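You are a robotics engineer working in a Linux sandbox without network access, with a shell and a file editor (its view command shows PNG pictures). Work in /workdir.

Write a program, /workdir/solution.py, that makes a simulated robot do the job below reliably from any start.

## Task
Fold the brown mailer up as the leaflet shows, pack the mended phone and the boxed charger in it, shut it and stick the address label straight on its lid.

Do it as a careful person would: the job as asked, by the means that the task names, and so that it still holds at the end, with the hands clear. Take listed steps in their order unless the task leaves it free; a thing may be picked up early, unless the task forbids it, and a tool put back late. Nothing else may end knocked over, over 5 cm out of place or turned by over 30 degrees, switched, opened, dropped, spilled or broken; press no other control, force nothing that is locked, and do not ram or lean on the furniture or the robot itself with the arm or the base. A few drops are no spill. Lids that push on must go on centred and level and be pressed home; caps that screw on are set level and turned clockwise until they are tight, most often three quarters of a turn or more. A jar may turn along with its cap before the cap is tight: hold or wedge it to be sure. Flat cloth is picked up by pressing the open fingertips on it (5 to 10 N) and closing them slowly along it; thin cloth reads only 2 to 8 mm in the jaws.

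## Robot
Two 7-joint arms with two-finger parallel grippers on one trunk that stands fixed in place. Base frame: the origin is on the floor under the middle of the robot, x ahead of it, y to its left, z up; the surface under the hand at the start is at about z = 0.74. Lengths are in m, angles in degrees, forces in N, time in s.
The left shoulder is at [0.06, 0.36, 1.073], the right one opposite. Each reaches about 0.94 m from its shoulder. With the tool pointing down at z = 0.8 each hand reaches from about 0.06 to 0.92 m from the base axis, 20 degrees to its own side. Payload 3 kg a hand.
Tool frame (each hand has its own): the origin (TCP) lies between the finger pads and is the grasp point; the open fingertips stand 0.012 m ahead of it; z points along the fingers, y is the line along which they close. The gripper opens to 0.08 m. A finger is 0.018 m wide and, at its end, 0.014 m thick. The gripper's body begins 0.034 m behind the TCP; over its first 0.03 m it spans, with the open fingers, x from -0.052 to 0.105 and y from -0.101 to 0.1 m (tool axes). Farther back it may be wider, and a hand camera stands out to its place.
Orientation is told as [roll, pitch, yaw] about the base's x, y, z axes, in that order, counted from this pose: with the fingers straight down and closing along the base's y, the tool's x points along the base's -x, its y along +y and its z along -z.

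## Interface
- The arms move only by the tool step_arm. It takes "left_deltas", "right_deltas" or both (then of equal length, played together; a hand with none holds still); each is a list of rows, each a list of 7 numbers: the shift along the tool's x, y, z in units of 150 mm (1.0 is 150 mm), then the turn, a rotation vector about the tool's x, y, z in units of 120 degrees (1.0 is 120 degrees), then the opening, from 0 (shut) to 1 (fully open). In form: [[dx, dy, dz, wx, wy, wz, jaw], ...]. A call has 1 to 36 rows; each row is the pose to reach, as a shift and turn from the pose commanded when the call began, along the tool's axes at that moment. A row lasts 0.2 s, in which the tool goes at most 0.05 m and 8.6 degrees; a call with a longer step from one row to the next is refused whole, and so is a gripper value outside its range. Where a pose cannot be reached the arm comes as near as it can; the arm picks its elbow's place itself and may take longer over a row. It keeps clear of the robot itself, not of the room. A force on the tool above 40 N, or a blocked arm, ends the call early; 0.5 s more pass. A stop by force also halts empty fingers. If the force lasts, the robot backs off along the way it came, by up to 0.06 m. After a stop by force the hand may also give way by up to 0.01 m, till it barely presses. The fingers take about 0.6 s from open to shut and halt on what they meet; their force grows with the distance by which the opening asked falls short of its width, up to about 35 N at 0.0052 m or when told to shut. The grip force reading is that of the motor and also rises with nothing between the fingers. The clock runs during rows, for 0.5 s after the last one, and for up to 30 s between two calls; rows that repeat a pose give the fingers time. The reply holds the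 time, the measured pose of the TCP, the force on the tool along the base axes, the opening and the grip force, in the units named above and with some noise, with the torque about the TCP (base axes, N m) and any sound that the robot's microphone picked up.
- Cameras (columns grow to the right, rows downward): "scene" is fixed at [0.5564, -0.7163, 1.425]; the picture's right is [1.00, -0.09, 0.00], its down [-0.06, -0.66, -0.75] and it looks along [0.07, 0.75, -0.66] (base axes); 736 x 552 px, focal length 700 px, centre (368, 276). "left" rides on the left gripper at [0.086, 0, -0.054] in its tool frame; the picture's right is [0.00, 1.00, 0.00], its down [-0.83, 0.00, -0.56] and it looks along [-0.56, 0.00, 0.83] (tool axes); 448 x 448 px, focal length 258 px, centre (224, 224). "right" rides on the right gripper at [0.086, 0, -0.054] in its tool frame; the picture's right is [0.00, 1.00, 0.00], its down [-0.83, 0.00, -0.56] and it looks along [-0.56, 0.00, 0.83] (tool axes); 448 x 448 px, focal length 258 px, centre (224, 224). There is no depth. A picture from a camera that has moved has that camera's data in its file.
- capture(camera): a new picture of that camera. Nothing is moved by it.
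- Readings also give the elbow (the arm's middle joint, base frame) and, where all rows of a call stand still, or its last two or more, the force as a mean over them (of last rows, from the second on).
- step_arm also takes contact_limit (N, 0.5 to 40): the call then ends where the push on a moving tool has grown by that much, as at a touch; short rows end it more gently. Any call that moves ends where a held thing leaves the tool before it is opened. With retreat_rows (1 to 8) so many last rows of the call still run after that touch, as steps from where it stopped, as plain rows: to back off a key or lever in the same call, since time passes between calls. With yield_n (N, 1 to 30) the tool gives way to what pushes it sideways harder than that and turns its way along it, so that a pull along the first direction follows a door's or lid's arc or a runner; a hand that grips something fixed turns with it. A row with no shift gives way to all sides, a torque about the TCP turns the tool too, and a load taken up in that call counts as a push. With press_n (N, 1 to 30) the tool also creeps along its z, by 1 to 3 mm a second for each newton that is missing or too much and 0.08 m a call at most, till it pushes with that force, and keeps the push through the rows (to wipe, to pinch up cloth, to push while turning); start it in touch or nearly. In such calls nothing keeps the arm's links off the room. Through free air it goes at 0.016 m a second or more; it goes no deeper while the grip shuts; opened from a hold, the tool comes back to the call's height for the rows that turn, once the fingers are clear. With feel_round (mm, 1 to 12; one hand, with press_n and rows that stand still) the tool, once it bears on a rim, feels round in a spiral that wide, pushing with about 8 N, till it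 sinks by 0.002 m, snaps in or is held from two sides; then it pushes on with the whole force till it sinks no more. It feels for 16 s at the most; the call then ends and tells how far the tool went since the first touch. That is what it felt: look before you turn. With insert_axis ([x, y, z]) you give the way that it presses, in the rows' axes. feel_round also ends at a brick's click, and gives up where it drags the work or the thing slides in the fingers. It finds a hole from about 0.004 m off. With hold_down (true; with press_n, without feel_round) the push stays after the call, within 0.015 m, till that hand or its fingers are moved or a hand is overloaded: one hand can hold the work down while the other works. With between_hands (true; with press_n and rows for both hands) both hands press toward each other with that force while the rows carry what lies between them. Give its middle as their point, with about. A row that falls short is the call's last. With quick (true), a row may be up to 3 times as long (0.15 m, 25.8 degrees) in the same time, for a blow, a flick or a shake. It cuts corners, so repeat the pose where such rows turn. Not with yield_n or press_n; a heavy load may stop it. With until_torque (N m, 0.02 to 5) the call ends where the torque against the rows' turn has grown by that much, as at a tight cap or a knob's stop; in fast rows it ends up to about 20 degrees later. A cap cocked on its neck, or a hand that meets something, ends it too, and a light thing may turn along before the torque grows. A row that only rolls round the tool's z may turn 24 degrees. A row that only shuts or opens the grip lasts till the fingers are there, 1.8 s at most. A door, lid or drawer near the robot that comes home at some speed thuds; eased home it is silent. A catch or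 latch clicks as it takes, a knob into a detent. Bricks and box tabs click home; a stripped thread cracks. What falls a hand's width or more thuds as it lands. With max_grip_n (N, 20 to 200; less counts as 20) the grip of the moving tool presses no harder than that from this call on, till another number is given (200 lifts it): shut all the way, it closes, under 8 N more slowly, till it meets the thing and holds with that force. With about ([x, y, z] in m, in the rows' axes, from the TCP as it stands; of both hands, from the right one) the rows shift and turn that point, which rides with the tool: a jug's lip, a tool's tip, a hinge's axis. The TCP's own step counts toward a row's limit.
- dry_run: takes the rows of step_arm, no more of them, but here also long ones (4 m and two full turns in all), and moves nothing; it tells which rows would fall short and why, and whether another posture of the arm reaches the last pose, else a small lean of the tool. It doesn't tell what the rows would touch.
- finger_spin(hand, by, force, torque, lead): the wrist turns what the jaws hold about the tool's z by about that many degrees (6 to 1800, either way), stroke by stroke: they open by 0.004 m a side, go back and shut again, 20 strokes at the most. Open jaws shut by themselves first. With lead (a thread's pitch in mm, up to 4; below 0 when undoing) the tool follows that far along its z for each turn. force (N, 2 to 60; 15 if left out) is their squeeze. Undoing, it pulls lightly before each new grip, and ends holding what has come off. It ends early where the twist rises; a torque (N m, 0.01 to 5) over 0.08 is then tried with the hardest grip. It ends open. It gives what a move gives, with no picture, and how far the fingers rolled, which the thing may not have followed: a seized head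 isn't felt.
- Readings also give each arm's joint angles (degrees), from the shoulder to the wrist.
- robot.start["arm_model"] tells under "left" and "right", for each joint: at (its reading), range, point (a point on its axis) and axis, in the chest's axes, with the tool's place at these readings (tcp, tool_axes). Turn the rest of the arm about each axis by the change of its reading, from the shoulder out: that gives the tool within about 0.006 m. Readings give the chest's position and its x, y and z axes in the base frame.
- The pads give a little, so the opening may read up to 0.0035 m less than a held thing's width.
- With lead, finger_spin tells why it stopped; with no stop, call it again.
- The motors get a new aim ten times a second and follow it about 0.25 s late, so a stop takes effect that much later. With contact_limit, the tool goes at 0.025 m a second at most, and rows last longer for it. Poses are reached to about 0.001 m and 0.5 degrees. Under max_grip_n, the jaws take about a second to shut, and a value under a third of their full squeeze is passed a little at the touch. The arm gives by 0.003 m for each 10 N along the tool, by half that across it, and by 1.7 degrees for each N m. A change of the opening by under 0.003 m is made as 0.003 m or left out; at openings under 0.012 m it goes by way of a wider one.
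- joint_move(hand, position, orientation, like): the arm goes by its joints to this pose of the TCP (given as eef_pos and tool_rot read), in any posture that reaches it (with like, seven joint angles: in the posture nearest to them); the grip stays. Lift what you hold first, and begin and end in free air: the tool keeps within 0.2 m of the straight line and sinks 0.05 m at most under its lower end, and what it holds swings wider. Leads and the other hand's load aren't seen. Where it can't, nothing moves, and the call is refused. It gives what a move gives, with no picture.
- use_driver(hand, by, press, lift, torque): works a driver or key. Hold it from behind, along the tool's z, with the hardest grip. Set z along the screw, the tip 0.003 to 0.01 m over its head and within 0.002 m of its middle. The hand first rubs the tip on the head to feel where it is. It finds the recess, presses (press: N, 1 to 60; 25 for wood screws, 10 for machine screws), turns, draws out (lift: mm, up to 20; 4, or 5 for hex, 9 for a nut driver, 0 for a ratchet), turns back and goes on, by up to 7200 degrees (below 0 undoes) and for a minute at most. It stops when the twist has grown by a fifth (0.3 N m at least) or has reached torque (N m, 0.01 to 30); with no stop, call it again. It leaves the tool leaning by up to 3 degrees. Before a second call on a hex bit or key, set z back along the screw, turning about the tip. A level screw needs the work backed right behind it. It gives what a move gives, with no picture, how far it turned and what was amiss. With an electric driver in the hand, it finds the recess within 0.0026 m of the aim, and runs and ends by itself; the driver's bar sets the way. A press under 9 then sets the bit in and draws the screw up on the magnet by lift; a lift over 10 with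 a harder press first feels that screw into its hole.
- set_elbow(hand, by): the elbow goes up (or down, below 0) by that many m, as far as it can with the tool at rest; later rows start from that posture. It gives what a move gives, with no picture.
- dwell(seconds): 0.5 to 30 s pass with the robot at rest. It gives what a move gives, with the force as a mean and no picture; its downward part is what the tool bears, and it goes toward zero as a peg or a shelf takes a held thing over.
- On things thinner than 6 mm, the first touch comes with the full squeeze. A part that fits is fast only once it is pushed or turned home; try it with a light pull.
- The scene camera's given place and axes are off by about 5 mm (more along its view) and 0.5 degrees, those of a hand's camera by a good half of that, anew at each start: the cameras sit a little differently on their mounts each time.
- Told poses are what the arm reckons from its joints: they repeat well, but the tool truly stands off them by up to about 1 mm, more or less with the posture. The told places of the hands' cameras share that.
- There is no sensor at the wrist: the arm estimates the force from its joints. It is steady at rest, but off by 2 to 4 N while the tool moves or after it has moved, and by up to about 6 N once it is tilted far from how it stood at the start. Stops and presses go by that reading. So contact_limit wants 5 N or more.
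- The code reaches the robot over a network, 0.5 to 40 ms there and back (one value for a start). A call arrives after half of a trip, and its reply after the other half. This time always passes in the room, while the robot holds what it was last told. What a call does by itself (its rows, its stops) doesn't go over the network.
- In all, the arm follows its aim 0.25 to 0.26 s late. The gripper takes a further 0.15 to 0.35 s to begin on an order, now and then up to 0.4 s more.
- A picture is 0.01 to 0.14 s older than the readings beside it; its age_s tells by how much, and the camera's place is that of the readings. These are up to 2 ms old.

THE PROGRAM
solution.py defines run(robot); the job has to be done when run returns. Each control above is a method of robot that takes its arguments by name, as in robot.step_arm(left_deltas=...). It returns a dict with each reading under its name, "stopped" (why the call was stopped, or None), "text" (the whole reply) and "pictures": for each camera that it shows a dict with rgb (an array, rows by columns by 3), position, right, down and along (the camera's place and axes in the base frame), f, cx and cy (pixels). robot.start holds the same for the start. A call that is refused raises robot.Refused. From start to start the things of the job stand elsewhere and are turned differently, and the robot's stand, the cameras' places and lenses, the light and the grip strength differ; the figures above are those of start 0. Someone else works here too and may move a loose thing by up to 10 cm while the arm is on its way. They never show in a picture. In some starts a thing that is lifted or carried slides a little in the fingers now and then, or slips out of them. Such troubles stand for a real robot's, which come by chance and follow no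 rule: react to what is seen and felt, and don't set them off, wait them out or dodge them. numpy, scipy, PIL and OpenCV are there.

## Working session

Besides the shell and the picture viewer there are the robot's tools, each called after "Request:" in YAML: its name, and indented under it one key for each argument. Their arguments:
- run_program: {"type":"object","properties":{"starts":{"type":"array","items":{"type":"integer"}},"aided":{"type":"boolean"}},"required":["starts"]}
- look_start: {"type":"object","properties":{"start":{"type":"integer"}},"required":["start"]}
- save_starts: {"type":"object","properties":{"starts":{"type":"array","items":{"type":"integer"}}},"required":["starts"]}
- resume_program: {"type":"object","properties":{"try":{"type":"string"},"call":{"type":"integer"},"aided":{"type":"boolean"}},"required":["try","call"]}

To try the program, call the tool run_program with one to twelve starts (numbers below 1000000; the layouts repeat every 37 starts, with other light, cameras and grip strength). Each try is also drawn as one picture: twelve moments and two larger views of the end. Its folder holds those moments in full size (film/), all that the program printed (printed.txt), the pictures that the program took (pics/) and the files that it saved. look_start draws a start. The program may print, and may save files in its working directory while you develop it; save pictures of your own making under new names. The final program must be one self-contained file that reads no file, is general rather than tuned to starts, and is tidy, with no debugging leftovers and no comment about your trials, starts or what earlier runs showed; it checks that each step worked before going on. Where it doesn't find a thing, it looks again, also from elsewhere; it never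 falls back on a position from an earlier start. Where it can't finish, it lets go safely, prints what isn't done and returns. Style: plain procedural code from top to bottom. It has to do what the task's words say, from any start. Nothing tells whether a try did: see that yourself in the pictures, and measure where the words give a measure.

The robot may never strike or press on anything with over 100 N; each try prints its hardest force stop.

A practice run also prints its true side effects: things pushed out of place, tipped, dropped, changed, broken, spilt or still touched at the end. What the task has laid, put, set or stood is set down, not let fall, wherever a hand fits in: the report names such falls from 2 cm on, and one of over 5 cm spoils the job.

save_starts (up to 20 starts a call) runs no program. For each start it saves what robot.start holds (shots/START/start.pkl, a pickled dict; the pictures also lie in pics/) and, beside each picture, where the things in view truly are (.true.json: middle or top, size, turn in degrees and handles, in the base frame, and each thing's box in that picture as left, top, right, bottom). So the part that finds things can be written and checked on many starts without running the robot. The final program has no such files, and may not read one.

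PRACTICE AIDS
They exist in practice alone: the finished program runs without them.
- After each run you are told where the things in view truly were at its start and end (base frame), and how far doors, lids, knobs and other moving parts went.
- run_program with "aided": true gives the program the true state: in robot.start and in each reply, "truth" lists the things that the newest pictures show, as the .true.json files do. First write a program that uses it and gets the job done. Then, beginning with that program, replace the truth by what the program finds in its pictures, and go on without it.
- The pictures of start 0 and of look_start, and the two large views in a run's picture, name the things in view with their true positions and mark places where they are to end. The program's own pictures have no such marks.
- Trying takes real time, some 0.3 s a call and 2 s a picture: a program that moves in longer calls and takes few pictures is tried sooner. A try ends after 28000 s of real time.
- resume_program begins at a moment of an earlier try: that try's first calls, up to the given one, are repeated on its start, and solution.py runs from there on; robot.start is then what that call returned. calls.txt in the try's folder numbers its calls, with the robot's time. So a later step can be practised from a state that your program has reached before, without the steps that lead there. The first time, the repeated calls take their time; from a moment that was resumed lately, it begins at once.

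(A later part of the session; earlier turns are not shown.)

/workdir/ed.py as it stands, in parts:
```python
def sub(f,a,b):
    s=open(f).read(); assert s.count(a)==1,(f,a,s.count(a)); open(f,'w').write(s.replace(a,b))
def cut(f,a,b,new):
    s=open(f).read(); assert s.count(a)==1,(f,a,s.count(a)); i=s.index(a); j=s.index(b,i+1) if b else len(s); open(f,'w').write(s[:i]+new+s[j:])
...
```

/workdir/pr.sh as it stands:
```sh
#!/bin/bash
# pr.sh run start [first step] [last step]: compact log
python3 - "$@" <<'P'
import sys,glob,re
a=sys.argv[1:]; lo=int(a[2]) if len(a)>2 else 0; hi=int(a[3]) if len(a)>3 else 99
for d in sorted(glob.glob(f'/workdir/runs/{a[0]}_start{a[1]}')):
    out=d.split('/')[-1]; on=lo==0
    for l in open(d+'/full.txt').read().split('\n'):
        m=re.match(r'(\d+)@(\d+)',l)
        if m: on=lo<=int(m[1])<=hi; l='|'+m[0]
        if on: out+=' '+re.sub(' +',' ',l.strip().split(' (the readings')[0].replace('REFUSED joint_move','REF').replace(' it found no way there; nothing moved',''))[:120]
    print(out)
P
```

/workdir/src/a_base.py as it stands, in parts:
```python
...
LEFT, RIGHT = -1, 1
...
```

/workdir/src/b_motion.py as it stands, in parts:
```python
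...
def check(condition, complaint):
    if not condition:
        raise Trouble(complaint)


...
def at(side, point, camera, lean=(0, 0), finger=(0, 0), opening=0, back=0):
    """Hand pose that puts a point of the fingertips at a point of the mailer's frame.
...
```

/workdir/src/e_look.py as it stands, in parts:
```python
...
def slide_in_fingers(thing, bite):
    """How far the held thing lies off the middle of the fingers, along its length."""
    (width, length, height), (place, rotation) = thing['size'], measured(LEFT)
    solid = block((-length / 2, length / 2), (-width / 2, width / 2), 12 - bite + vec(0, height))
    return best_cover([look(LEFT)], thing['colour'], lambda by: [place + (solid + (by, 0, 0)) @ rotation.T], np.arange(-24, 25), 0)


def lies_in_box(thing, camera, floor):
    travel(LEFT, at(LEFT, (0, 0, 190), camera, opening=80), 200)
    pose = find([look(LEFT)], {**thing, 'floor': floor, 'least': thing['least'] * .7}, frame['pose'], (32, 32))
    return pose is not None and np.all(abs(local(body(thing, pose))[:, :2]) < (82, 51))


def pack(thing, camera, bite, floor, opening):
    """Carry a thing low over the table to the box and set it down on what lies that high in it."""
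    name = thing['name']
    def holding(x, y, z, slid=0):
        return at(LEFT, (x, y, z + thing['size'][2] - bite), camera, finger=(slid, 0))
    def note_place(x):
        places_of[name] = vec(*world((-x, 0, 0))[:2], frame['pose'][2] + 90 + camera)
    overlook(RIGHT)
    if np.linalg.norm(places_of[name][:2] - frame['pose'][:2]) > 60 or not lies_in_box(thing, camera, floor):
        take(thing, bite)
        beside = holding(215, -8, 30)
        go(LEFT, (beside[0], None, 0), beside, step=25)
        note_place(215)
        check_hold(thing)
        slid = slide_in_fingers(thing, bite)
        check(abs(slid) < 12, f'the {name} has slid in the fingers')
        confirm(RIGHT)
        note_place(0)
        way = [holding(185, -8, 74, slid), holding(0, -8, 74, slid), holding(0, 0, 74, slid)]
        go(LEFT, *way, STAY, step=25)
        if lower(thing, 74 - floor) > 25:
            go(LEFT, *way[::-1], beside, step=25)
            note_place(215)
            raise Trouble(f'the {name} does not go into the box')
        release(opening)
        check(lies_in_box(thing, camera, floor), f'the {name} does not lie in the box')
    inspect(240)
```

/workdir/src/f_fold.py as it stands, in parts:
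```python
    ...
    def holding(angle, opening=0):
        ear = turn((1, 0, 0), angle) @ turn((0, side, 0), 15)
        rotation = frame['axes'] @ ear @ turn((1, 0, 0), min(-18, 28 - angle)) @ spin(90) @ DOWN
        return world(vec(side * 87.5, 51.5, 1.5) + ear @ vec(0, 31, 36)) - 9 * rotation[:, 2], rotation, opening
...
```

```bash
cd /workdir && cat src/g_lid.py; cat mk.py; cat dev/over.py
```

```text
# ---------------------------------------------------------------- the lid

def on_lid(angle, along, out=0, x=0):
    """Point that far along the lid from its crease and that far off its inner face. The angle is 0 upright, 90 shut."""
    return vec(x, 52.4 - along * sin(angle) - out * cos(angle), 59.5 + along * cos(angle) - out * sin(angle))


def grip_flap(side, holding):
    """Slide the fingers over a flap and shut them. holding(opening, back) is the hand's pose."""
    travel(side, holding(36, 35), 240)
    go(side, holding(36, 0), step=10)
    jaws(side, 0)
    check(gap(side) > 1, 'the flap is not in the fingers')


def roll_wing(side):
    def holding(angle, opening=0, back=0):
        return at(side, on_lid(bend['lid'], 63, 32 * sin(angle), 79.5 + 32 * cos(angle)), -angle, (25, -angle), opening=opening, back=back)
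    start = bend.get(('wing', side), 0)
    grip_flap(side, lambda *fingers: holding(start, *fingers))
    go(side, *[holding(a) for a in np.linspace(start, 112, 15)], *[STAY] * 10)
    go(side, *[holding(a) for a in range(104, 59, -8)])
    jaws(side, 24)
    go(side, holding(64, 24, 50))


def squeeze_wing(side):
    """Slide the open fingers over the wing's crease from the side and shut them on wing and lid."""
    def astride(x, opening):
        return at(side, on_lid(bend['lid'], 59, opening / 3 - .5, x), 0, (70, 0), opening=opening)
    travel(side, astride(130, 36), 240)
    go(side, astride(64, 36), astride(64, 24), STAY, STAY, astride(53, 22), *[astride(53, opening) for opening in (16, 11, 7, 5)], *[STAY] * 8, step=7)
    go(side, *[astride(53, opening) for opening in (12, 22, 32, 32)], astride(125, 32), step=10)


def fold_wing(side):
    """Fold a wing flat on the lid, so that it springs back to square."""
    pin_wall_top(-side)
    unsure.add(('wing', side))
    if bend.get(('wing', side), 0) < 50:
        roll_wing(side)
    squeeze_wing(side)
    verify({('wing', side): 95}, 10, 240)


def holding_tuck(lid, lean, opening=0, back=0):
    """The right hand's pose on the tuck flap, which leans that far towards the robot."""
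    return at(RIGHT, on_lid(lid, 99.7, x=25) + 26 * vec(0, -sin(lean), cos(lean)), 0, (lean, -90), opening=opening, back=back)


def swing_lid(far, rest):
    """Take the lid by its tuck flap to (angle of the lid, lean of the flap), and let go of it where it will rest."""
    start = bend['lid'], bend['lid'] + bend.get('tuck', 0)
    grip_flap(RIGHT, lambda *fingers: holding_tuck(*start, *fingers))
    unsure.update(('lid', 'tuck'))
    go(RIGHT, *[holding_tuck(*angles) for angles in np.linspace(start, far, 22)], *[STAY] * 14)
    go(RIGHT, *[holding_tuck(*angles) for angles in np.linspace(far, rest, 8)])
    jaws(RIGHT, 36)
    go(RIGHT, holding_tuck(*rest, 36, 50))


def bend_lid_back():
    """Crease the tuck flap, and with that bend the lid back out of the way."""
    pin_wall_top(LEFT)
    swing_lid((-106, 20), (-62, 10))
    verify({'lid': -62, 'tuck': 70}, 16, 240)


def stand_lid_up():
    pin_wall_top(LEFT, -44, 25)
    swing_lid((18, 73), (4, 68))
    verify({'lid': 3, 'tuck': 66}, 14, 240)


def shut_lid():
    """Draw the lid forward, clamp the tuck flap under it, steer that behind the front wall and press the lid home."""
    def on_top(angle):
        return on_lid(angle, np.interp(angle, (0, 52), (84, 68)), -1.5, 40)
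    def holding(angle, lean=0, opening=80):
        return at(RIGHT, on_top(angle), 0, (lean, -90), (0, -opening / 2), opening)
    def clamp(angle, tuck):
        span = on_top(angle) - on_lid(angle, 99.7 + 30 * cos(tuck) + 1.5 * sin(tuck), 30 * sin(tuck) - 1.5 * cos(tuck), 40)
        return holding(angle, np.degrees(np.arctan2(span[2], span[1])), np.linalg.norm(span))
    pin(LEFT, at(LEFT, (92.5, 0, 61), 0, (40, 0), opening=60), 18)
    unsure.update(('lid', 'tuck'))
    start = min(bend['lid'], 52) - 7
    travel(RIGHT, holding(start), 240)
    go(RIGHT, *[holding(a) for a in np.linspace(start, 52, 16)])
    go(RIGHT, *[clamp(52, tuck) for tuck in range(55, 121, 5)], *[STAY] * 3)
    go(RIGHT, *[clamp(a, 120) for a in range(54, 65, 2)], *[holding(*p) for p in np.linspace((64, 28, 40), (72, 8, 80), 10)])
    go(RIGHT, *[holding(a, 8) for a in (74, 77, 80, 83, 86, 87, 88, 89, 90, 91)], *[STAY] * 25)
    go(RIGHT, raised(aim[RIGHT], 60), step=10)
    bend['tuck'] = 90
    verify({'lid': 90}, 4, 200)


# ---------------------------------------------------------------- the label

def holding_label(pose, y, z, opening=0):
    """The right hand's pose at a point of the label's middle line, the label lying at that pose."""
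    square = spin(pose[2]) @ turn((1, 0, 0), 55) @ spin(-180) @ DOWN
    rotation = square @ turn((0, 1, 0), pinch['slant'])
    return placed((0, y, z), pose) - square @ pinch['shift'] - 12 * rotation[:, 2], rotation, opening


def take_label():
    """Pinch the label's free end and peel it off the feeder."""
    middle = placed((0, 10, 75), places_of['label'])
    point_camera(RIGHT, middle + vec(0, -25, 210), middle, -90)
    pose = find([look(RIGHT)], LABEL, places_of['label'], (40, 40))
    if pose is None:
        locate(LABEL)
        raise Trouble('the feeder has moved')
    places_of['label'] = pose
    for slant in (0, -20, 20, -40, 40):
        pinch.update(slant=slant, shift=np.zeros(3))
        if cross(RIGHT, *holding_label(pose, -58, 150)[:2]):
            break
    else:
        raise Trouble('the label is out of reach')
    bite = 15 - 9 * abs(sin(slant))
    go(RIGHT, holding_label(pose, -58, 150, 26), *[holding_label(pose, -58, z, 26) for z in (100, 85, 77.5)])
    go(RIGHT, holding_label(pose, bite - 38, 77.5, 26), holding_label(pose, bite - 38, 79.5, 26), step=8)
    jaws(RIGHT, 0)
    go(RIGHT, holding_label(pose, bite - 22, 131), step=4)


def measure_pinch(view):
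    """Note how the label, which stands straight out of the fingers, truly sits in them."""
    place, rotation = measured(RIGHT)
    tip, square = place + 12 * rotation[:, 2], rotation @ turn((0, 1, 0), -pinch['slant'])
    def outlines(values):
        corners = block((-29, 29), [0], (-14, 62)) + (values[0], 0, values[1])
        return [[project(view, tip + corners @ (square @ turn((0, 1, 0), values[2])).T)]]
    guesses = block((-8, 0, 8), (0, 8), (-12, 0, 12))
    values, found = max((fit([view], BRIGHT, outlines, guess, (5, 5, 8)) for guess in guesses), key=lambda result: result[1])
    check(found > .5, 'the label is not in the fingers')
    pinch.update(slant=pinch['slant'] - values[2], shift=vec(values[0], 0, values[1]))


def lay_label():
    """Lay the label on the lid from its far end on, hold it there and draw the fingers out."""
    def holding(laid, opening=0, by=(0, 0, 0)):
        point = vec(0, 36 - laid - (62 - laid) * sin(55), 62 + (62 - laid) * cos(55)) + by
        return holding_label(vec(*world((22 + point[0], 0, 0))[:2], frame['pose'][2]), *point[1:], opening)
    travel(RIGHT, holding(0, 0, (0, 2, 24)), 190)
    view = look(LEFT)
    measure_pinch(view)
    check(measure_mailer([view]), 'the mailer is not seen')
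    go(RIGHT, holding(0, 0, (0, 2, 24)), holding(0, 0, (0, 2, 14)), step=8)
    go(RIGHT, holding(0, 0, (0, 1, 3)), holding(5), holding(38), step=2)
    travel(LEFT, at(LEFT, (-22, 25, 72), 60, (35, 60), (9, 0)), 190)
    touch_down(LEFT, 22, 6)
    hold_down(LEFT, 10)
    go(RIGHT, holding(38, 8, (0, 0, 2)), STAY, STAY)
    go(RIGHT, holding(38, 8, (0, -12, 1)), holding(38, 8, (0, -35, 1)), step=2)
    go(RIGHT, holding(38, 8, (60, -45, 80)))


def label_on_lid():
    """The label's place and turn in the mailer's frame, or None."""
    inspect(190)
    pose = find([look(hand) for hand in NAME], STUCK_LABEL, frame['pose'], (56, 56))
    return None if pose is None else vec(*local(placed((0, 0, 0), pose))[:2], wrap(pose[2] - frame['pose'][2], 180))


def stick_label():
    if pinch and label_on_lid() is not None:
        return
    take_label()
    lay_label()
    check(label_on_lid() is not None, 'the label is not on the lid')


def press_label():
    overlook(LEFT)
    travel(RIGHT, at(RIGHT, (22, 28, 76), 0))
    for y in (28, 9, -10, -28):
        go(RIGHT, at(RIGHT, (22, y, 78), 0), at(RIGHT, (22, y, 70), 0), step=8)
        touch_down(RIGHT, 14, 6)
        go(RIGHT, *[STAY] * 5, press_n=10)
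        go(RIGHT, raised(aim[RIGHT], 20), step=8)
        aim[RIGHT] = (*measured(RIGHT), 0)
    pose = label_on_lid()
    check(pose is not None and np.all(abs(pose - (22, 0, 0)) < (20, 10, 6)), 'the label does not lie straight on the lid')
#!/usr/bin/env python3
"""mk.py final | mk.py "dict(opts)" [run step]: builds solution.py (with the practice overlay unless final)"""
import sys,glob,pickle,base64,zlib,py_compile
s=''.join(open(f).read() for f in sorted(glob.glob('/workdir/src/*.py')))
if sys.argv[1]!='final':
    o=eval(sys.argv[1])
    if len(sys.argv)>2:
        d=glob.glob(f'/workdir/runs/{sys.argv[2]}*')[0]; n,z=pickle.load(open(d+'/log.pkl','rb'))[0][int(sys.argv[3])]
        o.update(first=int(sys.argv[3]),call=n,state=base64.b64encode(zlib.compress(z)).decode()); print('resume',d.split('/')[-1],n)
    s+=f'\n\nOPT = {o!r}\n'+open('/workdir/dev/over.py').read()+''.join(open('/workdir/dev/'+f).read() for f in o.get('extra','').split())
open('/workdir/solution.py','w').write(s); py_compile.compile('/workdir/solution.py',doraise=True)


# ======== practice overlay
import pickle, base64, zlib, time
np.set_printoptions(precision=1, suppress=True, linewidth=200)
import builtins
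FULL = []
def print(*a):
    s = ' '.join(map(str, a)); FULL.append(s)
    if s.startswith('Not done'): s = s.split(',')[0]
    if OPT.get('quiet', 1) and (s[0].isdigit() or s.startswith(('  v', '  c', '  find', '  edge', '  REFUSED')) or 'click' in s): return
    builtins.print((f'[{STEP[0]}@{COUNT[0]}] ' if OPT.get('quiet', 1) else '') + s.split(' (the readings')[0][:150])
TRUTH = {}; LOG = []; CALLS = []; COUNT = [OPT.get('call', 0)]; STEP = [-1]; T0 = time.time()
class Counted:
    def __init__(s, r): s.r = r; s.start = r.start; s.Refused = r.Refused
    def __getattr__(s, k):
        f = getattr(s.r, k)
        def g(**kw):
            COUNT[0] += 1
            try: out = f(**kw)
            except s.Refused as why: print('  REFUSED', k, kw.get('hand'), str(why)[:90]); raise
            for l in out.get('text', '').split('\n'):
                if 'heard' in l or 'out of reach' in l: print('  @%d' % COUNT[0], l[:170])
            if k != 'capture': CALLS.append((COUNT[0], k, {a: b for a, b in out.items() if a not in ('pictures', 'truth')}))
            if out.get('stopped') and 'as much as was asked' not in out['stopped'] and frame:
                for h in NAME:
                    print(f"  STOP@{COUNT[0]} {NAME[h][0]} tcp[{I(local(vec(*out[NAME[h] + '_eef_pos']) * 1000))}] F[{I(vec(*out[NAME[h] + '_wrist_force']) @ frame['axes'])}] q[{I(out[NAME[h] + '_joint angles'])}]")
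                if OPT.get('strict'):
                    for c in ('scene', 'left', 'right'): s.r.capture(camera=c)
                    COUNT[0] += 3
            if k == 'capture':
                TRUTH.update({t['name']: t for t in out.get('truth') or []})
                LOG.append(dict(n=COUNT[0], step=STEP[0], cam=kw['camera'], truth=out.get('truth'), frame=frame.get('pose'), bend=dict(bend), locked=set(locked), mount=dict(mount), reading={a: b for a, b in reading.items() if a not in ('pictures', 'truth', 'arm_model', 'text')}))
            return out
        return g
def tname(p): return 'brown mailer ' + {'tuck': 'tuck flap'}.get(p, p) if isinstance(p, str) else f"brown mailer {NAME[p[1]]} {p[0].replace('wing', 'lid wing')}"
def sname(p): return (p[0] + p.split()[-1][:2] if ' ' in p else p[:2]) if isinstance(p, str) else NAME[p[1]][0] + sname(p[0])
def tpose(n): t = TRUTH.get(n); return None if t is None else vec(t['centre'][0] * 1000, t['centre'][1] * 1000, t['yaw'])
def I(v): return ','.join(f'{x:.0f}' for x in v)
LAST = {}
_measure = measure_mailer
def measure_mailer(views):
    ok = _measure(views); t = tpose('brown mailer'); s = ''
    if t is not None:
        e = frame['pose'] - t; e[2] = wrap(e[2])
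        if abs(e).max() > 1.3 or not ok: s += f' ERR{e.round(1)}' + ('' if ok else ' LOST')
        if TRUTH['brown mailer']['tilt'] > 1: s += f" tilt{TRUTH['brown mailer']['tilt']}"
    for p in PANELS:
        a = TRUTH.get(tname(p), {}).get('now')
        if a is None: continue
        if abs(a - bend.get(p, 0)) > 7: s += f' {sname(p)}={a:.0f}({bend.get(p, 0):.0f})'
        elif abs(a - LAST.get(p, 0)) > 4: s += f' {sname(p)}={a:.0f}'
        else: continue
        LAST[p] = a
    if s: print('  ' + ('c' if len(views) == 1 else 'v') + s)
    TRUTH.clear(); return ok
_find = find
def find(views, thing, around, span):
    p = _find(views, thing, around, span); t = tpose({'phone': 'mended phone', 'charger': 'boxed charger', 'label': 'address label', 'mat': 'parts rest'}[thing['name']])
    if p is None: print('  NOT FOUND', thing['name'], t, round(SCORE[0], 2))
    elif t is not None:
        e = p - t; e[2] = wrap(e[2], 180)
        print('  find', thing['name'][:2], f'{SCORE[0]:.2f}', 'ERR%s' % e if abs(e).max() > (8 if thing is MAT else 2.5) else '')
    return p
def state(tag='', cams=('right', 'left')):
    TRUTH.clear()
    for c in cams: robot.capture(camera=c)
    t = tpose('brown mailer'); A = ' '.join(f"{sname(p)}={TRUTH[tname(p)]['now']:.1f}" for p in PANELS if tname(p) in TRUTH and sname(p) in OPT.get('show', '').split())
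    F = ' '.join(f"{NAME[h][0].upper()}[{I(vec(*reading[NAME[h] + '_wrist_force']) @ frame['axes'])}]g{gap(h):.0f}" for h in NAME)
    print('   ', tag, A, '' if t is None else f"d={I(local(vec(*t[:2], 740))[:2])},{wrap(t[2] - frame['pose'][2]):.0f} t{TRUTH['brown mailer']['tilt']}", F); TRUTH.clear()
_go = go
def go(hand, *way, **o):
    import inspect as ins
    try: return _go(hand, *way, **o)
    finally:
        fs = [f for f in ins.stack(0)[1:5] if f.function not in ('go', 'jaws')]
        if fs and fs[0].function in OPT.get('trace', '').split(): state(f'{fs[0].function[:7]}:{fs[0].lineno}', OPT.get('cams', ('right', 'left')))
_search = search; SCORE = [0]
def search(*a):
    r = _search(*a); SCORE[0] = r[1]; return r
_slide = slide_in_fingers
def slide_in_fingers(thing, bite):
    s = _slide(thing, bite); t = TRUTH.get({'phone': 'mended phone', 'charger': 'boxed charger'}[thing['name']]); p, R = measured(LEFT)
    print('  v slid', s, t and ((vec(*t['centre']) * 1000 - p) @ R, t['tilt'])); return s
_pinch = measure_pinch
def measure_pinch(view):
    _pinch(view); t = TRUTH.get('address label'); p, R = measured(RIGHT); print('  v pinch', pinch, t and (vec(*t['centre']) * 1000 - p) @ R)
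_onlid = label_on_lid
def label_on_lid():
    r = _onlid(); print('  v label', r); return r
SAVED = ('aim', 'mount', 'frame', 'bend', 'locked', 'places_of', 'room', 'unsure', 'pinch'); STATES = {}
_achieve = achieve
def achieve(what, step, *a):
    STEP[0] += 1
    if STEP[0] < OPT.get('first', 0) or STEP[0] in OPT.get('skip', ()): return
    if STEP[0] > OPT.get('last', 99): raise Trouble('end')
    if STEP[0] == OPT.get('first', 0) and 'state' in OPT:
        z = pickle.loads(zlib.decompress(base64.b64decode(OPT['state'])))
        for k in SAVED: globals()[k].clear(); globals()[k].update(z.get(k, ()))
        reading.update(z['reading']); LAST.update(bend)
    STATES[STEP[0]] = COUNT[0], pickle.dumps({**{k: globals()[k] for k in SAVED}, 'reading': {a: b for a, b in reading.items() if a not in ('pictures', 'truth', 'arm_model')}})
    print(f'{STEP[0]}@{COUNT[0]} {what}')
    try: _achieve(what, step, *a)
    finally:
        pickle.dump((STATES, LOG, CALLS), open('log.pkl', 'wb'))
    if step is survey: print('  edge', room['edge'], 'goal', room['goal'], 'err', wrap(frame['pose'] - tpose('brown mailer')) if 'brown mailer' in TRUTH else '')
_withdraw = withdraw; FAILS = [0]
def withdraw():
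    FAILS[0] += 1
    if FAILS[0] >= OPT.get('strict', 99):
        print('   T', ' '.join(f"{sname(p)}={t['now']:.0f}" for t in sum([robot.capture(camera=c).get('truth') or [] for c in ('scene',)], []) for p in PANELS if tname(p) == t['name'] and abs(t['now']) > 2))
        for c in ('left', 'right'): robot.capture(camera=c)
        raise Trouble('strict')
    _withdraw()
_run = run
def run(r):
    try: _run(Counted(r))
    finally: print(f'real {time.time() - T0:.0f} s'); open('full.txt', 'w').write('\n'.join(FULL))
```

```bash
cd /workdir && cat dev/t_hand.py; cat dev/vt.py; cat dev/rep.py; ls runs/060_start2/pics | tail -20; ./pr.sh 060 2 | tail -30
```

```text
ims=[]
for r in RUNS:
    V=run_views(r,lambda l:l['cam']=='left' and l['reading']['left_eef_pos'][2]<.86 and (l['step']<4 or l['step'] in(19,20))); s=r
    for v in V:
        restore(v); p,R=measured(LEFT)
        if R[2,2]>-.99: continue
        n=min([k for k in('mended phone','boxed charger') if k in v['truth']],key=lambda k:np.linalg.norm(tp(v['truth'][k])[:2]-p[:2]),default=None)
        if n is None: continue
        th=PHONE if 'phone' in n else CHARGER; t=v['truth'][n]; held=gap(LEFT)<60
        w={**v,'position':v['position']-vec(0,0,30*held)}
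        q,sc=search([w],th['marks'],p,(40,40),8,np.arange(0,360,15)); th={**th,'least':0}; q=find([w],th,p,(40,40)); e=q-tp(t); e[2]=wrap(e[2],180)
        s+=f" {th['name'][0]}{'H' if held else ''}{sc:.2f}{e.round()}"
        if held: ims.append(cv2.resize(draw(w,[project(w,body(th,q))]),None,fx=.5,fy=.5))
    print(s)
sheet(ims[:12],6)
"""offline vision tests"""
import pickle,sys,time,glob
for f in ('a_base','b_motion','c_vision','d_find','e_look'): exec(compile(open(f'/workdir/src/{f}.py').read(),f,'exec'))
np.set_printoptions(precision=2,suppress=True,linewidth=200)
def measured(hand):
    return np.array(reading[NAME[hand] + '_eef_pos']) * 1000, Rotation.from_euler('xyz', reading[NAME[hand] + '_tool_rot'], degrees=True).as_matrix() @ DOWN
def gap(hand): return reading[NAME[hand] + '_finger_gap'] * 1000
for h in NAME: mount[h]=np.zeros(6)
def load(path):
    V=[];T={}
    for s in pickle.load(open(path,'rb')):
        reading.update(s['reading']); v=make_view(s['hand'],s['picture']); v['rgb']=s['picture']['rgb']; v['tag']=s['tag']; v['truth']={t['name']:t for t in s['truth'] or []}; V.append(v)
        for k,t in v['truth'].items(): T.setdefault(k,t)
    return V,T
def run_views(name,keep=lambda l:True):
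    import json
    d=glob.glob(f'/workdir/runs/{name}')[0]; L=pickle.load(open(d+'/log.pkl','rb'))[1]; V=[]
    F=[f for f in sorted(glob.glob(d+'/pics/*.png'),key=lambda f:int(f.split('/')[-1].split('_')[0])) if '/000_' not in f and 'scene' not in f]
    for l,f in zip([l for l in L if l['cam']!='scene'],F):
        assert l['cam'] in f,(l['cam'],f)
        if not keep(l): continue
        p=json.load(open(f[:-3]+'json')); p['rgb']=cv2.imread(f)[...,::-1].copy(); reading.update(l['reading'])
        v=make_view(LEFT if l['cam']=='left' else RIGHT,p); v.update(rgb=p['rgb'],log=l,truth={t['name']:t for t in l['truth'] or []}); V.append(v)
    return V
def restore(v):
    l=v['log']; mount.update(l['mount']); bend.clear(); bend.update(l['bend']); locked.clear(); locked.update(l['locked']); reading.update(l['reading'])
    if l['frame'] is not None: set_frame(l['frame'])
def start_views(n):
    sys.path.insert(0,'/workdir/dev'); from maps import things
    S=pickle.load(open(f'/workdir/shots/{n}/start.pkl','rb')); reading.update(S); V=[make_view(h,S['pictures'][NAME[h]]) for h in NAME]
    for v in V: v['rgb']=S['pictures'][NAME[v['hand']]]['rgb']
    return V,things(n)
def tp(t): return vec(t['centre'][0]*1000,t['centre'][1]*1000,t['yaw'])
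def draw(v,outl,k=1,col=(0,255,255)):
    im=cv2.resize(v['rgb'],None,fx=k,fy=k,interpolation=cv2.INTER_CUBIC); hd=cv2.resize(v['hidden'],None,fx=k,fy=k)>0; im[hd]=im[hd]*.6+(80,0,0)
    for o in outl: cv2.polylines(im,[cv2.convexHull(np.int32(((o+.5)*k-.5)*16))],1,col,1,cv2.LINE_AA,4)
    return im
def sheet(ims,cols):
    ims=list(ims)+[ims[0]*0]*(-len(ims)%cols); cv2.imwrite('/workdir/view/a.png',np.vstack([np.hstack(ims[i:i+cols]) for i in range(0,len(ims),cols)])[...,::-1])
if __name__=='__main__': exec(sys.argv[1])
"""src/ on the replica, vision replaced by truth. python3 dev/rep.py "code" """
import sys,glob,inspect as ins; sys.path.insert(0,'/workdir/dev')
import sim
for f in sorted(glob.glob('/workdir/src/*.py')): exec(compile(open(f).read(),f,'exec'))
np.set_printoptions(precision=1,suppress=True,linewidth=200)
def tname(p): return 'brown mailer ' + {'tuck': 'tuck flap'}.get(p, p) if isinstance(p, str) else f"brown mailer {NAME[p[1]]} {p[0].replace('wing', 'lid wing')}"
def sname(p): return (p[0] + p.split()[-1][:2] if ' ' in p else p[:2]) if isinstance(p, str) else NAME[p[1]][0] + sname(p[0])
def I(v): return ','.join(f'{x:.0f}' for x in v)
def truth(): return {t['name']:t for t in robot.truth()}
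ERR=vec(0,0,0); TRACE=''; SHOW=''
def look(h): return None
def measure_mailer(views):
    T=truth(); t=T['brown mailer']; set_frame(vec(t['centre'][0]*1000,t['centre'][1]*1000,t['yaw'])+ERR)
    for p in PANELS:
        if p!='base' and p not in locked and (p in bend or abs(T[tname(p)]['now'])>5): bend[p]=T[tname(p)]['now']
    unsure.clear(); return True
def state(tag=''):
    T=truth(); t=T['brown mailer']; A=' '.join(f"{sname(p)}={T[tname(p)]['now']:.0f}" for p in PANELS if sname(p) in SHOW.split())
    F=' '.join(f"{NAME[h][0].upper()}[{I(robot.F[NAME[h]]@frame['axes'])}]" for h in NAME)
    print(tag,A,f"d={I(local(t['centre']*1000)[:2])},{wrap(t['yaw']-frame['pose'][2]):.0f} t{t['tilt']}",F,'|',robot.contacts()); robot.snap(tag)
_go=go
def go(hand,*way,**o):
    try: return _go(hand,*way,**o)
    finally:
        fs=[f for f in ins.stack(0)[1:5] if f.function not in ('go','jaws')]
        if fs and fs[0].function in TRACE.split(): state(f'{fs[0].function[:7]}:{fs[0].lineno}')
def begin(st=None,**kw):
    global robot
    robot=sim.Robot(st,**kw); reading.update(robot.start); bend.clear(); locked.clear()
    for h in NAME: aim[h]=(*measured(h),80)
    measure_mailer(0); locked.update(p for p in PANELS if tname(p)[13:] in (kw.get('lock') or robot.lock or {})); return robot
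def attempt(f,*a):
    try: f(*a)
    except Trouble as t: print('TROUBLE',t)
EARS={"front wall":(87,87),**{f"{a} {b} ear":(90,90 if b=="back" else 95) for a in("left","right") for b in("front","back")}}
HALF={"front wall":89,"back wall":89,**{f"right {b}":90 for b in("front ear","back ear","outer wall","wall top","inner wall")}}
BOX={**HALF,**{f"left {b}":90 for b in("front ear","back ear","outer wall","wall top","inner wall")}}
exec(sys.argv[1])
542_right.json
542_right.png
546_left.json
546_left.png
552_left.json
552_left.png
562_left.json
562_left.png
563_right.json
563_right.png
567_left.json
567_left.png
574_left.json
574_left.png
575_scene.json
575_scene.png
576_left.json
576_left.png
577_right.json
577_right.png
060_start2 |0@0 find ph 0.29 find ch 0.65 find la 0.95 find ma 0.15 edge 354.0 goal [495. -20. -90.] err [ 0.2 -0.5 -0.2] |1@20 find ph 0.47 find ch 0.69 find ph 0.32 find ch 0.66 |2@60 v rbea=88 |3@85 |4@98 v lbea=88 |5@123 v fwa=25 |6@144 v fwa=93 lfea=-39 rfea=-39 |7@161 c fwa=84 v rfea=93 |8@181 v lfea=94 |9@201 v rbea=74(89) Could not raise the back wall: back wall rests at 38 degrees v rbea=74(89) c bwa=38 rbea=74(89) v rbea=74(89) |10@247 c rbea=74(89) v rbea=74(89) rwto=12 riwa=92 |11@274 c rbea=74(89) v rbea=88 rowa=47 |12@299 c bwa=93 @334 heard: click v rowa=90 rwto=90 |13@343 c fwa=89 v liwa=91 |14@369 c ERR[ 0.1 -1.6 0.6] bwa=89 v lwto=12 |15@393 c ERR[ 0.9 -1.8 0.5] @411 heard: click v lowa=90 lwto=90 |16@420 v lfea=89 lwi=95 |17@445 v rwi=96 |18@470 v tu=70 |19@490 find ch 0.69 v slid -13.0 (array([ 0.8, -0.4, 14.9]), 0) Could not pack the charger: the charger has slid in the fingers v li=-61 find ch 0.70 v slid -13.0 (array([ 0.9, -0.1, 15.4]), 0) Could not pack the charger: the charger has slid in the fingers T lowa=90 lwto=88 lfea=89 liwa=91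 lwi=95 fwa=90 bwa=90 li=-61 tu=70 Not done: pack the charger, pack the phone, stand the lid up, shut the lid, stick the label on, press the label down real 857 s
```

```bash
cd /workdir && grep -n "def raise_back_wall" -A28 dev/fold.py; grep -n "def on_back_ear" -A8 dev/fold.py; cat pr.sh lg.py ed.py
```

```text
125:def raise_back_wall():
126-    travel(LEFT, on_back_ear(0, -8))
127-    go(LEFT, on_back_ear(0, 2), step=3)
128-    state('on')
129-    go(LEFT, *[on_back_ear(a, 2) for a in range(5, 56, 5)])
130-    state('55')
131-    push_back_wall_upright(52, 99)
132-    reading.update(robot.dwell(seconds=3))
133-    go(LEFT, *[on_back_ear(a, -4 - (90 - a) / 4) for a in range(90, 39, -10)])
134-    state('rest')
135-
136-
137-def hold_back_wall(angle=47):
138-    travel(LEFT, on_back_ear(angle, -10))
139-    touch_down(LEFT, 25, 5)
140-    state('touch')
141-    push_back_wall_upright(angle)
142-
143-
144-def beside_box(side, x, z, lean=0):
145-    """Pose that pushes a side panel inward. The left hand leans forward, clear of the upright lid."""
146-    if side == RIGHT:
147-        return at(side, (x, 0, z), 0, (lean, 0), (-9, 0), 70)
148-    return at(side, (x, -41, z), 0, (np.hypot(lean, 20), np.degrees(np.arctan2(-20, lean))), (-9, 13))
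149-
150-
151-def flip_inner_wall(side):
152-    def pusher(out, z, lean=0):
153-        return beside_box(side, 155.6 + out, z, lean)
109:def on_back_ear(angle, press=0):
110-    """Left hand's pose with its inner fingertip on the slanted edge of the left back ear."""
111-    out, up = 37 - .56 * press, 45.6 - .83 * press
112-    point = (87.5, 51.5 + up * cos(angle) - out * sin(angle), 1.5 + up * sin(angle) + out * cos(angle))
113-    return at(LEFT, point, -90, (np.interp(angle, (0, 90), (12, 28)), -90), (9, 46.5), 80)
114-
115-
116-def push_back_wall_upright(angle, last=95):
117-    down = list(map(float, aim[LEFT][1].T @ vec(0, 0, -1)))
#!/bin/bash
# pr.sh run start [first step] [last step]: compact log
python3 - "$@" <<'P'
import sys,glob,re
a=sys.argv[1:]; lo=int(a[2]) if len(a)>2 else 0; hi=int(a[3]) if len(a)>3 else 99
for d in sorted(glob.glob(f'/workdir/runs/{a[0]}_start{a[1]}')):
    out=d.split('/')[-1]; on=lo==0
    for l in open(d+'/full.txt').read().split('\n'):
        m=re.match(r'(\d+)@(\d+)',l)
        if m: on=lo<=int(m[1])<=hi; l='|'+m[0]
        if on: out+=' '+re.sub(' +',' ',l.strip().split(' (the readings')[0].replace('REFUSED joint_move','REF').replace(' it found no way there; nothing moved',''))[:120]
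    print(out)
P
#!/usr/bin/env python3
"""lg.py run start from to : calls in the mailer's frame"""
import sys,glob,pickle,numpy as np
d=glob.glob(f'/workdir/runs/{sys.argv[1]}_start{sys.argv[2]}')[0]
S,L,C=pickle.load(open(d+'/log.pkl','rb'))
a,b=int(sys.argv[3]),int(sys.argv[4]); hands=sys.argv[5] if len(sys.argv)>5 else 'lr'
fr=[l['frame'] for l in L if l['n']<=a+12 and l['frame'] is not None][-1]
c,s=np.cos(np.radians(fr[2])),np.sin(np.radians(fr[2])); A=np.array([[c,-s,0],[s,c,0],[0,0,1]]); O=np.array([fr[0],fr[1],740])
I=lambda v:','.join(f'{x:.0f}' for x in v)
print('frame',fr.round(1))
for n,k,r in C:
    if a<=n<=b: print(n,k[:5],f"{r['clock']:.0f}",*[f"{h[0]}[{I((np.array(r[h+'_eef_pos'])*1000-O)@A)}] F[{I(np.array(r[h+'_wrist_force'])@A)}] g{r[h+'_finger_gap']*1000:.0f}" for h in('left','right') if h[0] in hands],(r['stopped'] or '')[:30])
def sub(f,a,b):
    s=open(f).read(); assert s.count(a)==1,(f,a,s.count(a)); open(f,'w').write(s.replace(a,b))
def cut(f,a,b,new):
    s=open(f).read(); assert s.count(a)==1,(f,a,s.count(a)); i=s.index(a); j=s.index(b,i+1) if b else len(s); open(f,'w').write(s[:i]+new+s[j:])
A,B,C,D,E,F,G,H=['/workdir/src/'+n+'.py' for n in 'a_base b_motion c_vision d_find e_look f_fold g_lid h_run'.split()]; O='/workdir/dev/over.py'
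```

```bash
cd /workdir && python3 dev/vt.py "
RUNS=['060_start2']
exec(open('dev/t_hand.py').read())
V=run_views('060_start2',lambda l:l['cam']=='left' and l['step']==19)
ims=[]
for v in V:
    restore(v)
    if gap(LEFT)<60:
        p,R=measured(LEFT)
        q=find([v],{**CHARGER,'floor':30,'least':0},p,(32,32)); t=v['truth']['boxed charger']; print(v['log']['n'],q,tp(t),t['centre'],p)
        ims.append(draw(v,[project(v,body({**CHARGER,'floor':30},q))]))
sheet(ims[:2],2)
"
```

```text
060_start2 p0.47[ 2. -2.  1.] c0.69[-1. -1.  0.] c0.69[-1. -2.  0.] cH0.65[-2.  2.  0.] c0.71[1. 1. 0.] cH0.63[-1.  7.  1.] cH0.63[-2.  1. -0.]
500 [485.81 201.29  90.36] [488. 197.  90.] [0.488, 0.197, 0.779] [488.8 197.4 793.9]
521 [486.23 202.1   90.01] [487. 198.  90.] [0.487, 0.198, 0.779] [487.9 198.1 794.4]
523 [486.21 202.1   90.  ] [488. 198.  90.] [0.488, 0.198, 0.779] [487.9 198.1 794.4]
```

View /workdir/view/a.png

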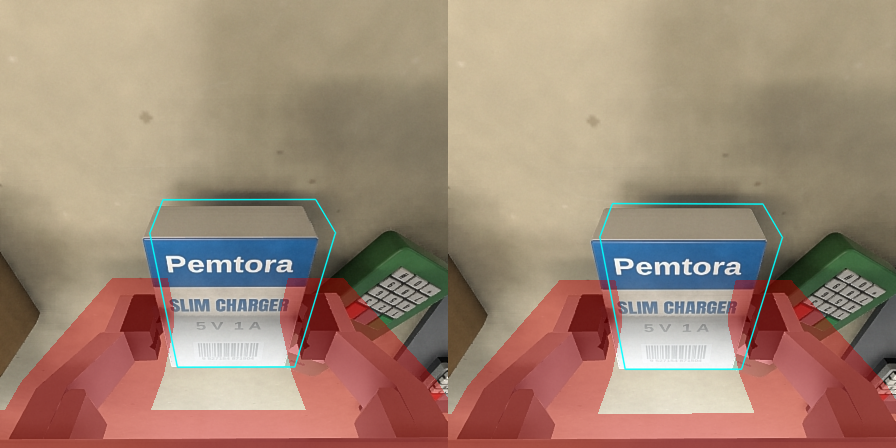

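```bash
cd /workdir && ls runs | tail -30 | tr '\n' ' '; python3 dev/vt.py "
import os
ims=[]
for r in [x for x in sorted(os.listdir('runs')) if x[:3] in ('056','057','058','059','060')]:
  try: V=run_views(r,lambda l:l['cam']=='left' and 40<l['reading']['left_finger_gap']*1000<56 and l['reading']['left_eef_pos'][2]<.86)
  except Exception as e: print(r,'x',e); continue
  for v in V:
    restore(v); p,R=measured(LEFT)
    if R[2,2]>-.99: continue
    n=min([k for k in('mended phone','boxed charger') if k in v['truth']],key=lambda k:np.linalg.norm(tp(v['truth'][k])[:2]-p[:2]),default=None)
    if n is None: continue
    th=PHONE if 'phone' in n else CHARGER; t=v['truth'][n]
    th={**th,'floor':30,'least':0}
    q=find([v],th,p,(32,32)); 
    print(r,v['log']['n'],n,'%.1f true %.1f'%((vec(*q[:2],p[2])-p)@R[:,0],(vec(*t['centre'])*1000-p)@R[:,0]),t['centre'][2],round(search([v],[(a+(0,0,30),b,c) for a,b,c in th['marks']],p,(32,32),8,np.arange(0,360,15))[1],2))
    if 'phone' in n: ims.append(draw(v,[project(v,body(th,q))]))
sheet(ims[:6],3)
"
```

```text
050_start2 051_start2 052_start2 053_start2 054_start1 054_start15 054_start28 054_start8 055_start2 056_start2 057_start0 057_start2 057_start28 057_start7 058_start0 058_start11 058_start19 058_start2 058_start28 058_start7 059_start0 059_start11 059_start19 059_start2 059_start28 059_start7 060_start11 060_start19 060_start2 060_start7 056_start2 x ('left', '/workdir/runs/056_start2/pics/303_right.png')
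058_start0 27 mended phone 5.2 true -3.1 0.779 0.33
058_start0 41 boxed charger 2.1 true -0.3 0.779 0.57
058_start11 35 mended phone 5.7 true -1.2 0.778 0.26
058_start11 53 boxed charger 0.2 true -3.1 0.779 0.56
058_start19 35 mended phone 10.7 true 0.0 0.778 0.19
058_start2 27 mended phone 5.7 true -0.2 0.778 0.32
058_start2 65 boxed charger 1.2 true 2.0 0.779 0.59
058_start28 27 mended phone -0.1 true 1.0 0.779 0.18
058_start28 41 boxed charger 0.8 true 1.9 0.779 0.45
058_start7 27 mended phone 7.0 true -1.4 0.778 0.18
058_start7 41 boxed charger 3.1 true -1.9 0.779 0.63
058_start7 498 boxed charger 9.6 true -3.3 0.775 0.55
058_start7 520 mended phone 9.7 true -1.2 0.748 0.13
059_start11 x ('right', '/workdir/runs/059_start11/pics/195_left.png')
059_start7 x ('right', '/workdir/runs/059_start7/pics/194_left.png')
060_start2 500 boxed charger 3.0 true 0.8 0.779 0.64
060_start2 521 boxed charger 1.6 true 0.9 0.779 0.65
060_start2 523 boxed charger 1.7 true -0.1 0.779 0.65
```

View /workdir/view/a.png

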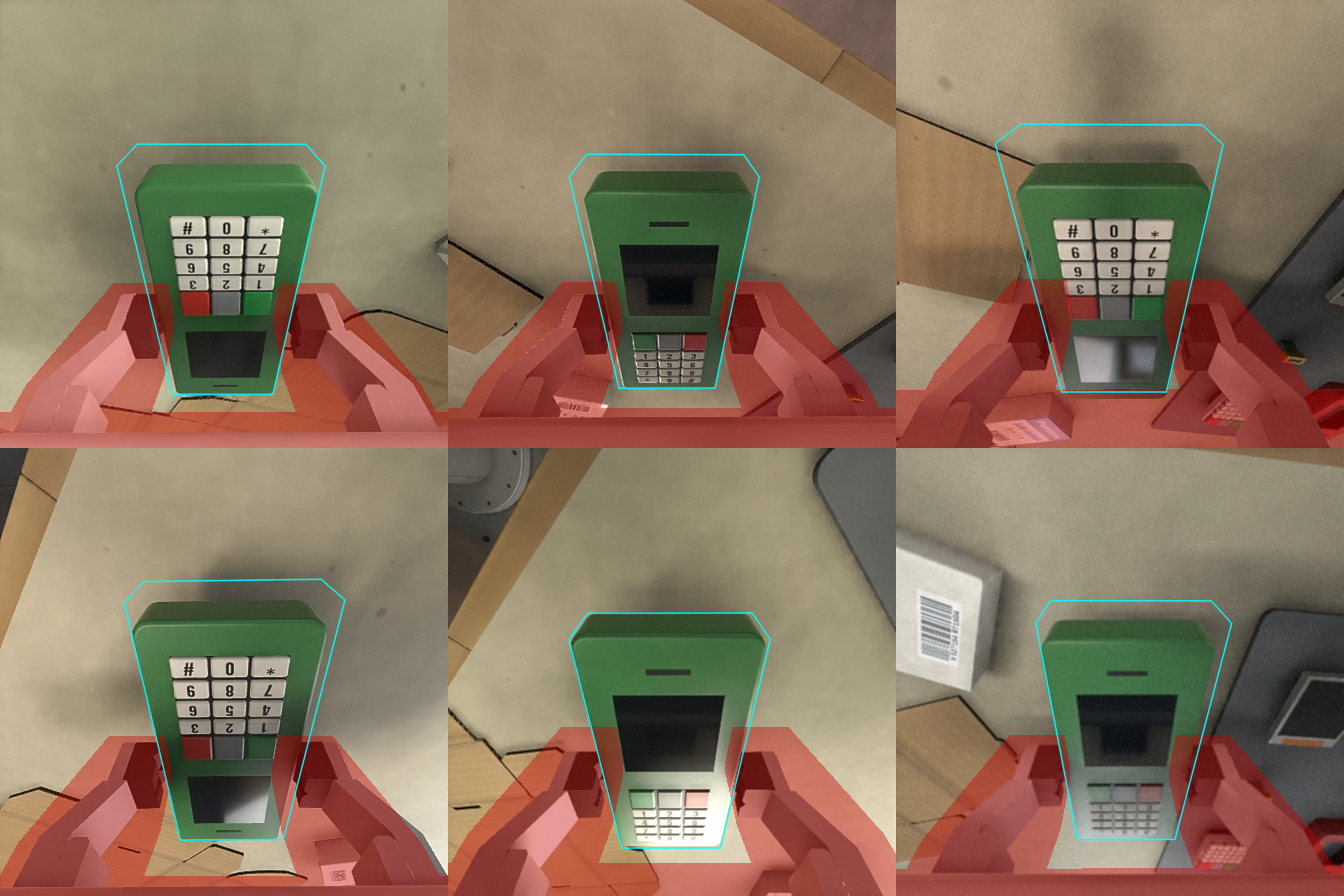

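```bash
cd /workdir && python3 - <<'E'
from ed import *
cut(E,'def slide_in_fingers','def lies_in_box','')
sub(E,'''    def holding(x, y, z, slid=0):
        return at(LEFT, (x, y, z + thing['size'][2] - bite), camera, finger=(slid, 0))''','''    def holding(x, y, z):
        return at(LEFT, (x, y, z + thing['size'][2] - bite), camera)''')
sub(E,'''        slid = slide_in_fingers(thing, bite)
        check(abs(slid) < 12, f'the {name} has slid in the fingers')
''','')
sub(E,"way = [holding(185, -8, 74, slid), holding(0, -8, 74, slid), holding(0, 0, 74, slid)]","way = [holding(185, -8, 74), holding(0, -8, 74), holding(0, 0, 74)]")
cut(O,'_slide = slide_in_fingers','_pinch = measure_pinch','')
E
for r in 055 056 057 058; do for d in runs/${r}_start*; do echo "== $d"; (cat $d/full.txt 2>/dev/null || cat $d/printed.txt) | awk '/^9@/{f=1} /^10@/{f=0} f' | cut -c1-200 | head -14; done; done 2>&1 | head -120
```

```text
== runs/055_start2
9@191 raise the back wall
  v lbea=83
== runs/056_start2
== runs/057_start0
== runs/057_start2
9@191 raise the back wall
== runs/057_start28
9@204 raise the back wall
  v tilt2 fwa=79
Could not raise the back wall: back wall rests at 0 degrees
   T rfea=94 lfea=94 lbea=88 rbea=88 fwa=79
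Not done: raise the back wall, fold the right inner wall, raise the right outer wall, lock the right side, fold the left inner wall, raise the left outer wall, lock the left side, crease the left wing
real 403 s
== runs/057_start7
== runs/058_start0
9@194 raise the back wall
  v ERR[9.4 1.8 0.2] tilt26 fwa=76(86) lfea=90
Could not raise the back wall: back wall rests at -4 degrees
  v ERR[7.  2.  0.3] tilt26 fwa=76(141)
  c ERR[13.   2.   0.3] LOST fwa=76(141) bwa=26(-3)
== runs/058_start11
== runs/058_start19
== runs/058_start2
9@218 raise the back wall
Could not raise the back wall: back wall rests at 33 degrees
   T rfea=93 lfea=93 rbea=88 lbea=88
Not done: raise the back wall, fold the right inner wall, raise the right outer wall, lock the right side, fold the left inner wall, raise the left outer wall, lock the left side, fold the left wing, 
real 351 s
== runs/058_start28
== runs/058_start7
9@207 raise the back wall
  c ERR[-0.2  1.6 -0.3]
  v ERR[-1.5  1.3 -0.1]
Could not raise the back wall: back wall rests at 30 degrees
  v ERR[-1.3  1.3 -0.1]
  c ERR[-0.5  1.7  0.1] fwa=75 bwa=30
  v ERR[-0.7  1.3  0.4] lfea=88
```

```bash
cd /workdir && ./pr.sh 057 2 8 12; ./pr.sh 057 28 8 12; ./lg.py 057 28 204 235 l; ./lg.py 057 2 191 222 l; ./lg.py 055 2 191 222 l; ls runs/057_start28
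```

```text
frame [562.2   5.3 274.8]
205 joint 339 l[-141,-0,292] F[2,-1,-1] g80 
206 step_ 341 l[-141,-0,292] F[1,-1,1] g80 
207 step_ 344 l[-141,-0,292] F[1,-0,2] g80 stopped in row 11 (right hand)
208 step_ 346 l[-141,-1,292] F[1,-1,1] g80 
210 joint 348 l[-133,110,160] F[2,-2,-2] g80 
211 step_ 350 l[-134,110,57] F[3,-0,1] g80 
212 step_ 351 l[-134,103,52] F[2,3,2] g80 
213 step_ 354 l[-134,52,73] F[2,1,-2] g80 
214 step_ 358 l[-134,19,18] F[3,15,21] g80 
215 step_ 359 l[-134,18,18] F[1,12,18] g80 
216 dwell 363 l[-134,18,18] F[1,12,18] g80 
217 step_ 365 l[-133,66,81] F[2,-2,-1] g80 
218 step_ 367 l[-132,67,191] F[2,-1,-2] g80 
219 step_ 368 l[-132,67,191] F[1,0,-1] g80 
220 joint 371 l[-142,0,291] F[2,-0,-0] g80 
221 joint 372 l[-142,-0,291] F[2,-1,-2] g80 
222 step_ 374 l[-141,0,291] F[2,-1,-2] g80 
frame [494.3 -21.9 271. ]
192 joint 310 l[-138,-9,292] F[0,-2,-0] g80 
193 step_ 313 l[-138,-9,292] F[-0,-1,0] g80 
194 step_ 316 l[-138,-9,292] F[0,-1,0] g80 stopped in row 11 (right hand)
195 step_ 317 l[-138,-10,292] F[0,-1,0] g80 
197 joint 319 l[-134,110,160] F[-1,-2,1] g80 
198 step_ 322 l[-134,110,57] F[-0,-2,0] g80 
199 step_ 323 l[-135,103,53] F[-2,3,1] g80 
200 step_ 326 l[-134,54,77] F[0,5,11] g80 
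201 step_ 329 l[-133,7,64] F[1,-7,11] g80 
202 step_ 331 l[-133,6,59] F[0,-10,14] g80 
203 dwell 334 l[-132,5,58] F[1,-11,16] g80 
204 step_ 336 l[-136,75,83] F[-1,-4,0] g80 
205 step_ 338 l[-135,76,193] F[-2,-2,1] g80 
206 step_ 339 l[-135,76,193] F[-1,-3,1] g80 
207 joint 342 l[-140,-10,292] F[0,-2,0] g80 
208 joint 344 l[-140,-10,292] F[0,-3,0] g80 
209 step_ 345 l[-140,-10,292] F[0,-3,0] g80 
212 joint 347 l[-124,-1,160] F[-0,-2,1] g80 
213 step_ 349 l[-123,-2,24] F[1,-1,-1] g66 
214 step_ 352 l[-123,-1,17] F[1,-1,1] g66 stopped in row 10 (left hand):
215 step_ 353 l[-123,-1,17] F[-3,-2,23] g66 
217 joint 355 l[-123,-1,17] F[-2,-2,22] g66 
218 step_ 357 l[-123,-1,17] F[-3,-1,21] g66 
219 step_ 360 l[-123,-1,17] F[-3,-2,21] g66 stopped in row 10 (right hand)
220 step_ 360 l[-123,-1,17] F[-3,-1,21] g66 
221 step_ 361 l[-123,-1,17] F[-3,-1,21] g66 
222 step_ 362 l[-123,-1,17] F[-3,-1,21] g66 
calls.txt
film
film.png
log.pkl
pics
printed.txt
solution.pyTraceback (most recent call last):
  File "<stdin>", line 5, in <module>
FileNotFoundError: [Errno 2] No such file or directory: '/workdir/runs/057_start2/full.txt'
Traceback (most recent call last):
  File "<stdin>", line 5, in <module>
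FileNotFoundError: [Errno 2] No such file or directory: '/workdir/runs/057_start28/full.txt'
Traceback (most recent call last):
  File "/workdir/./lg.py", line 5, in <module>
    S,L,C=pickle.load(open(d+'/log.pkl','rb'))
    ^^^^^
ValueError: not enough values to unpack (expected 3, got 2)
```

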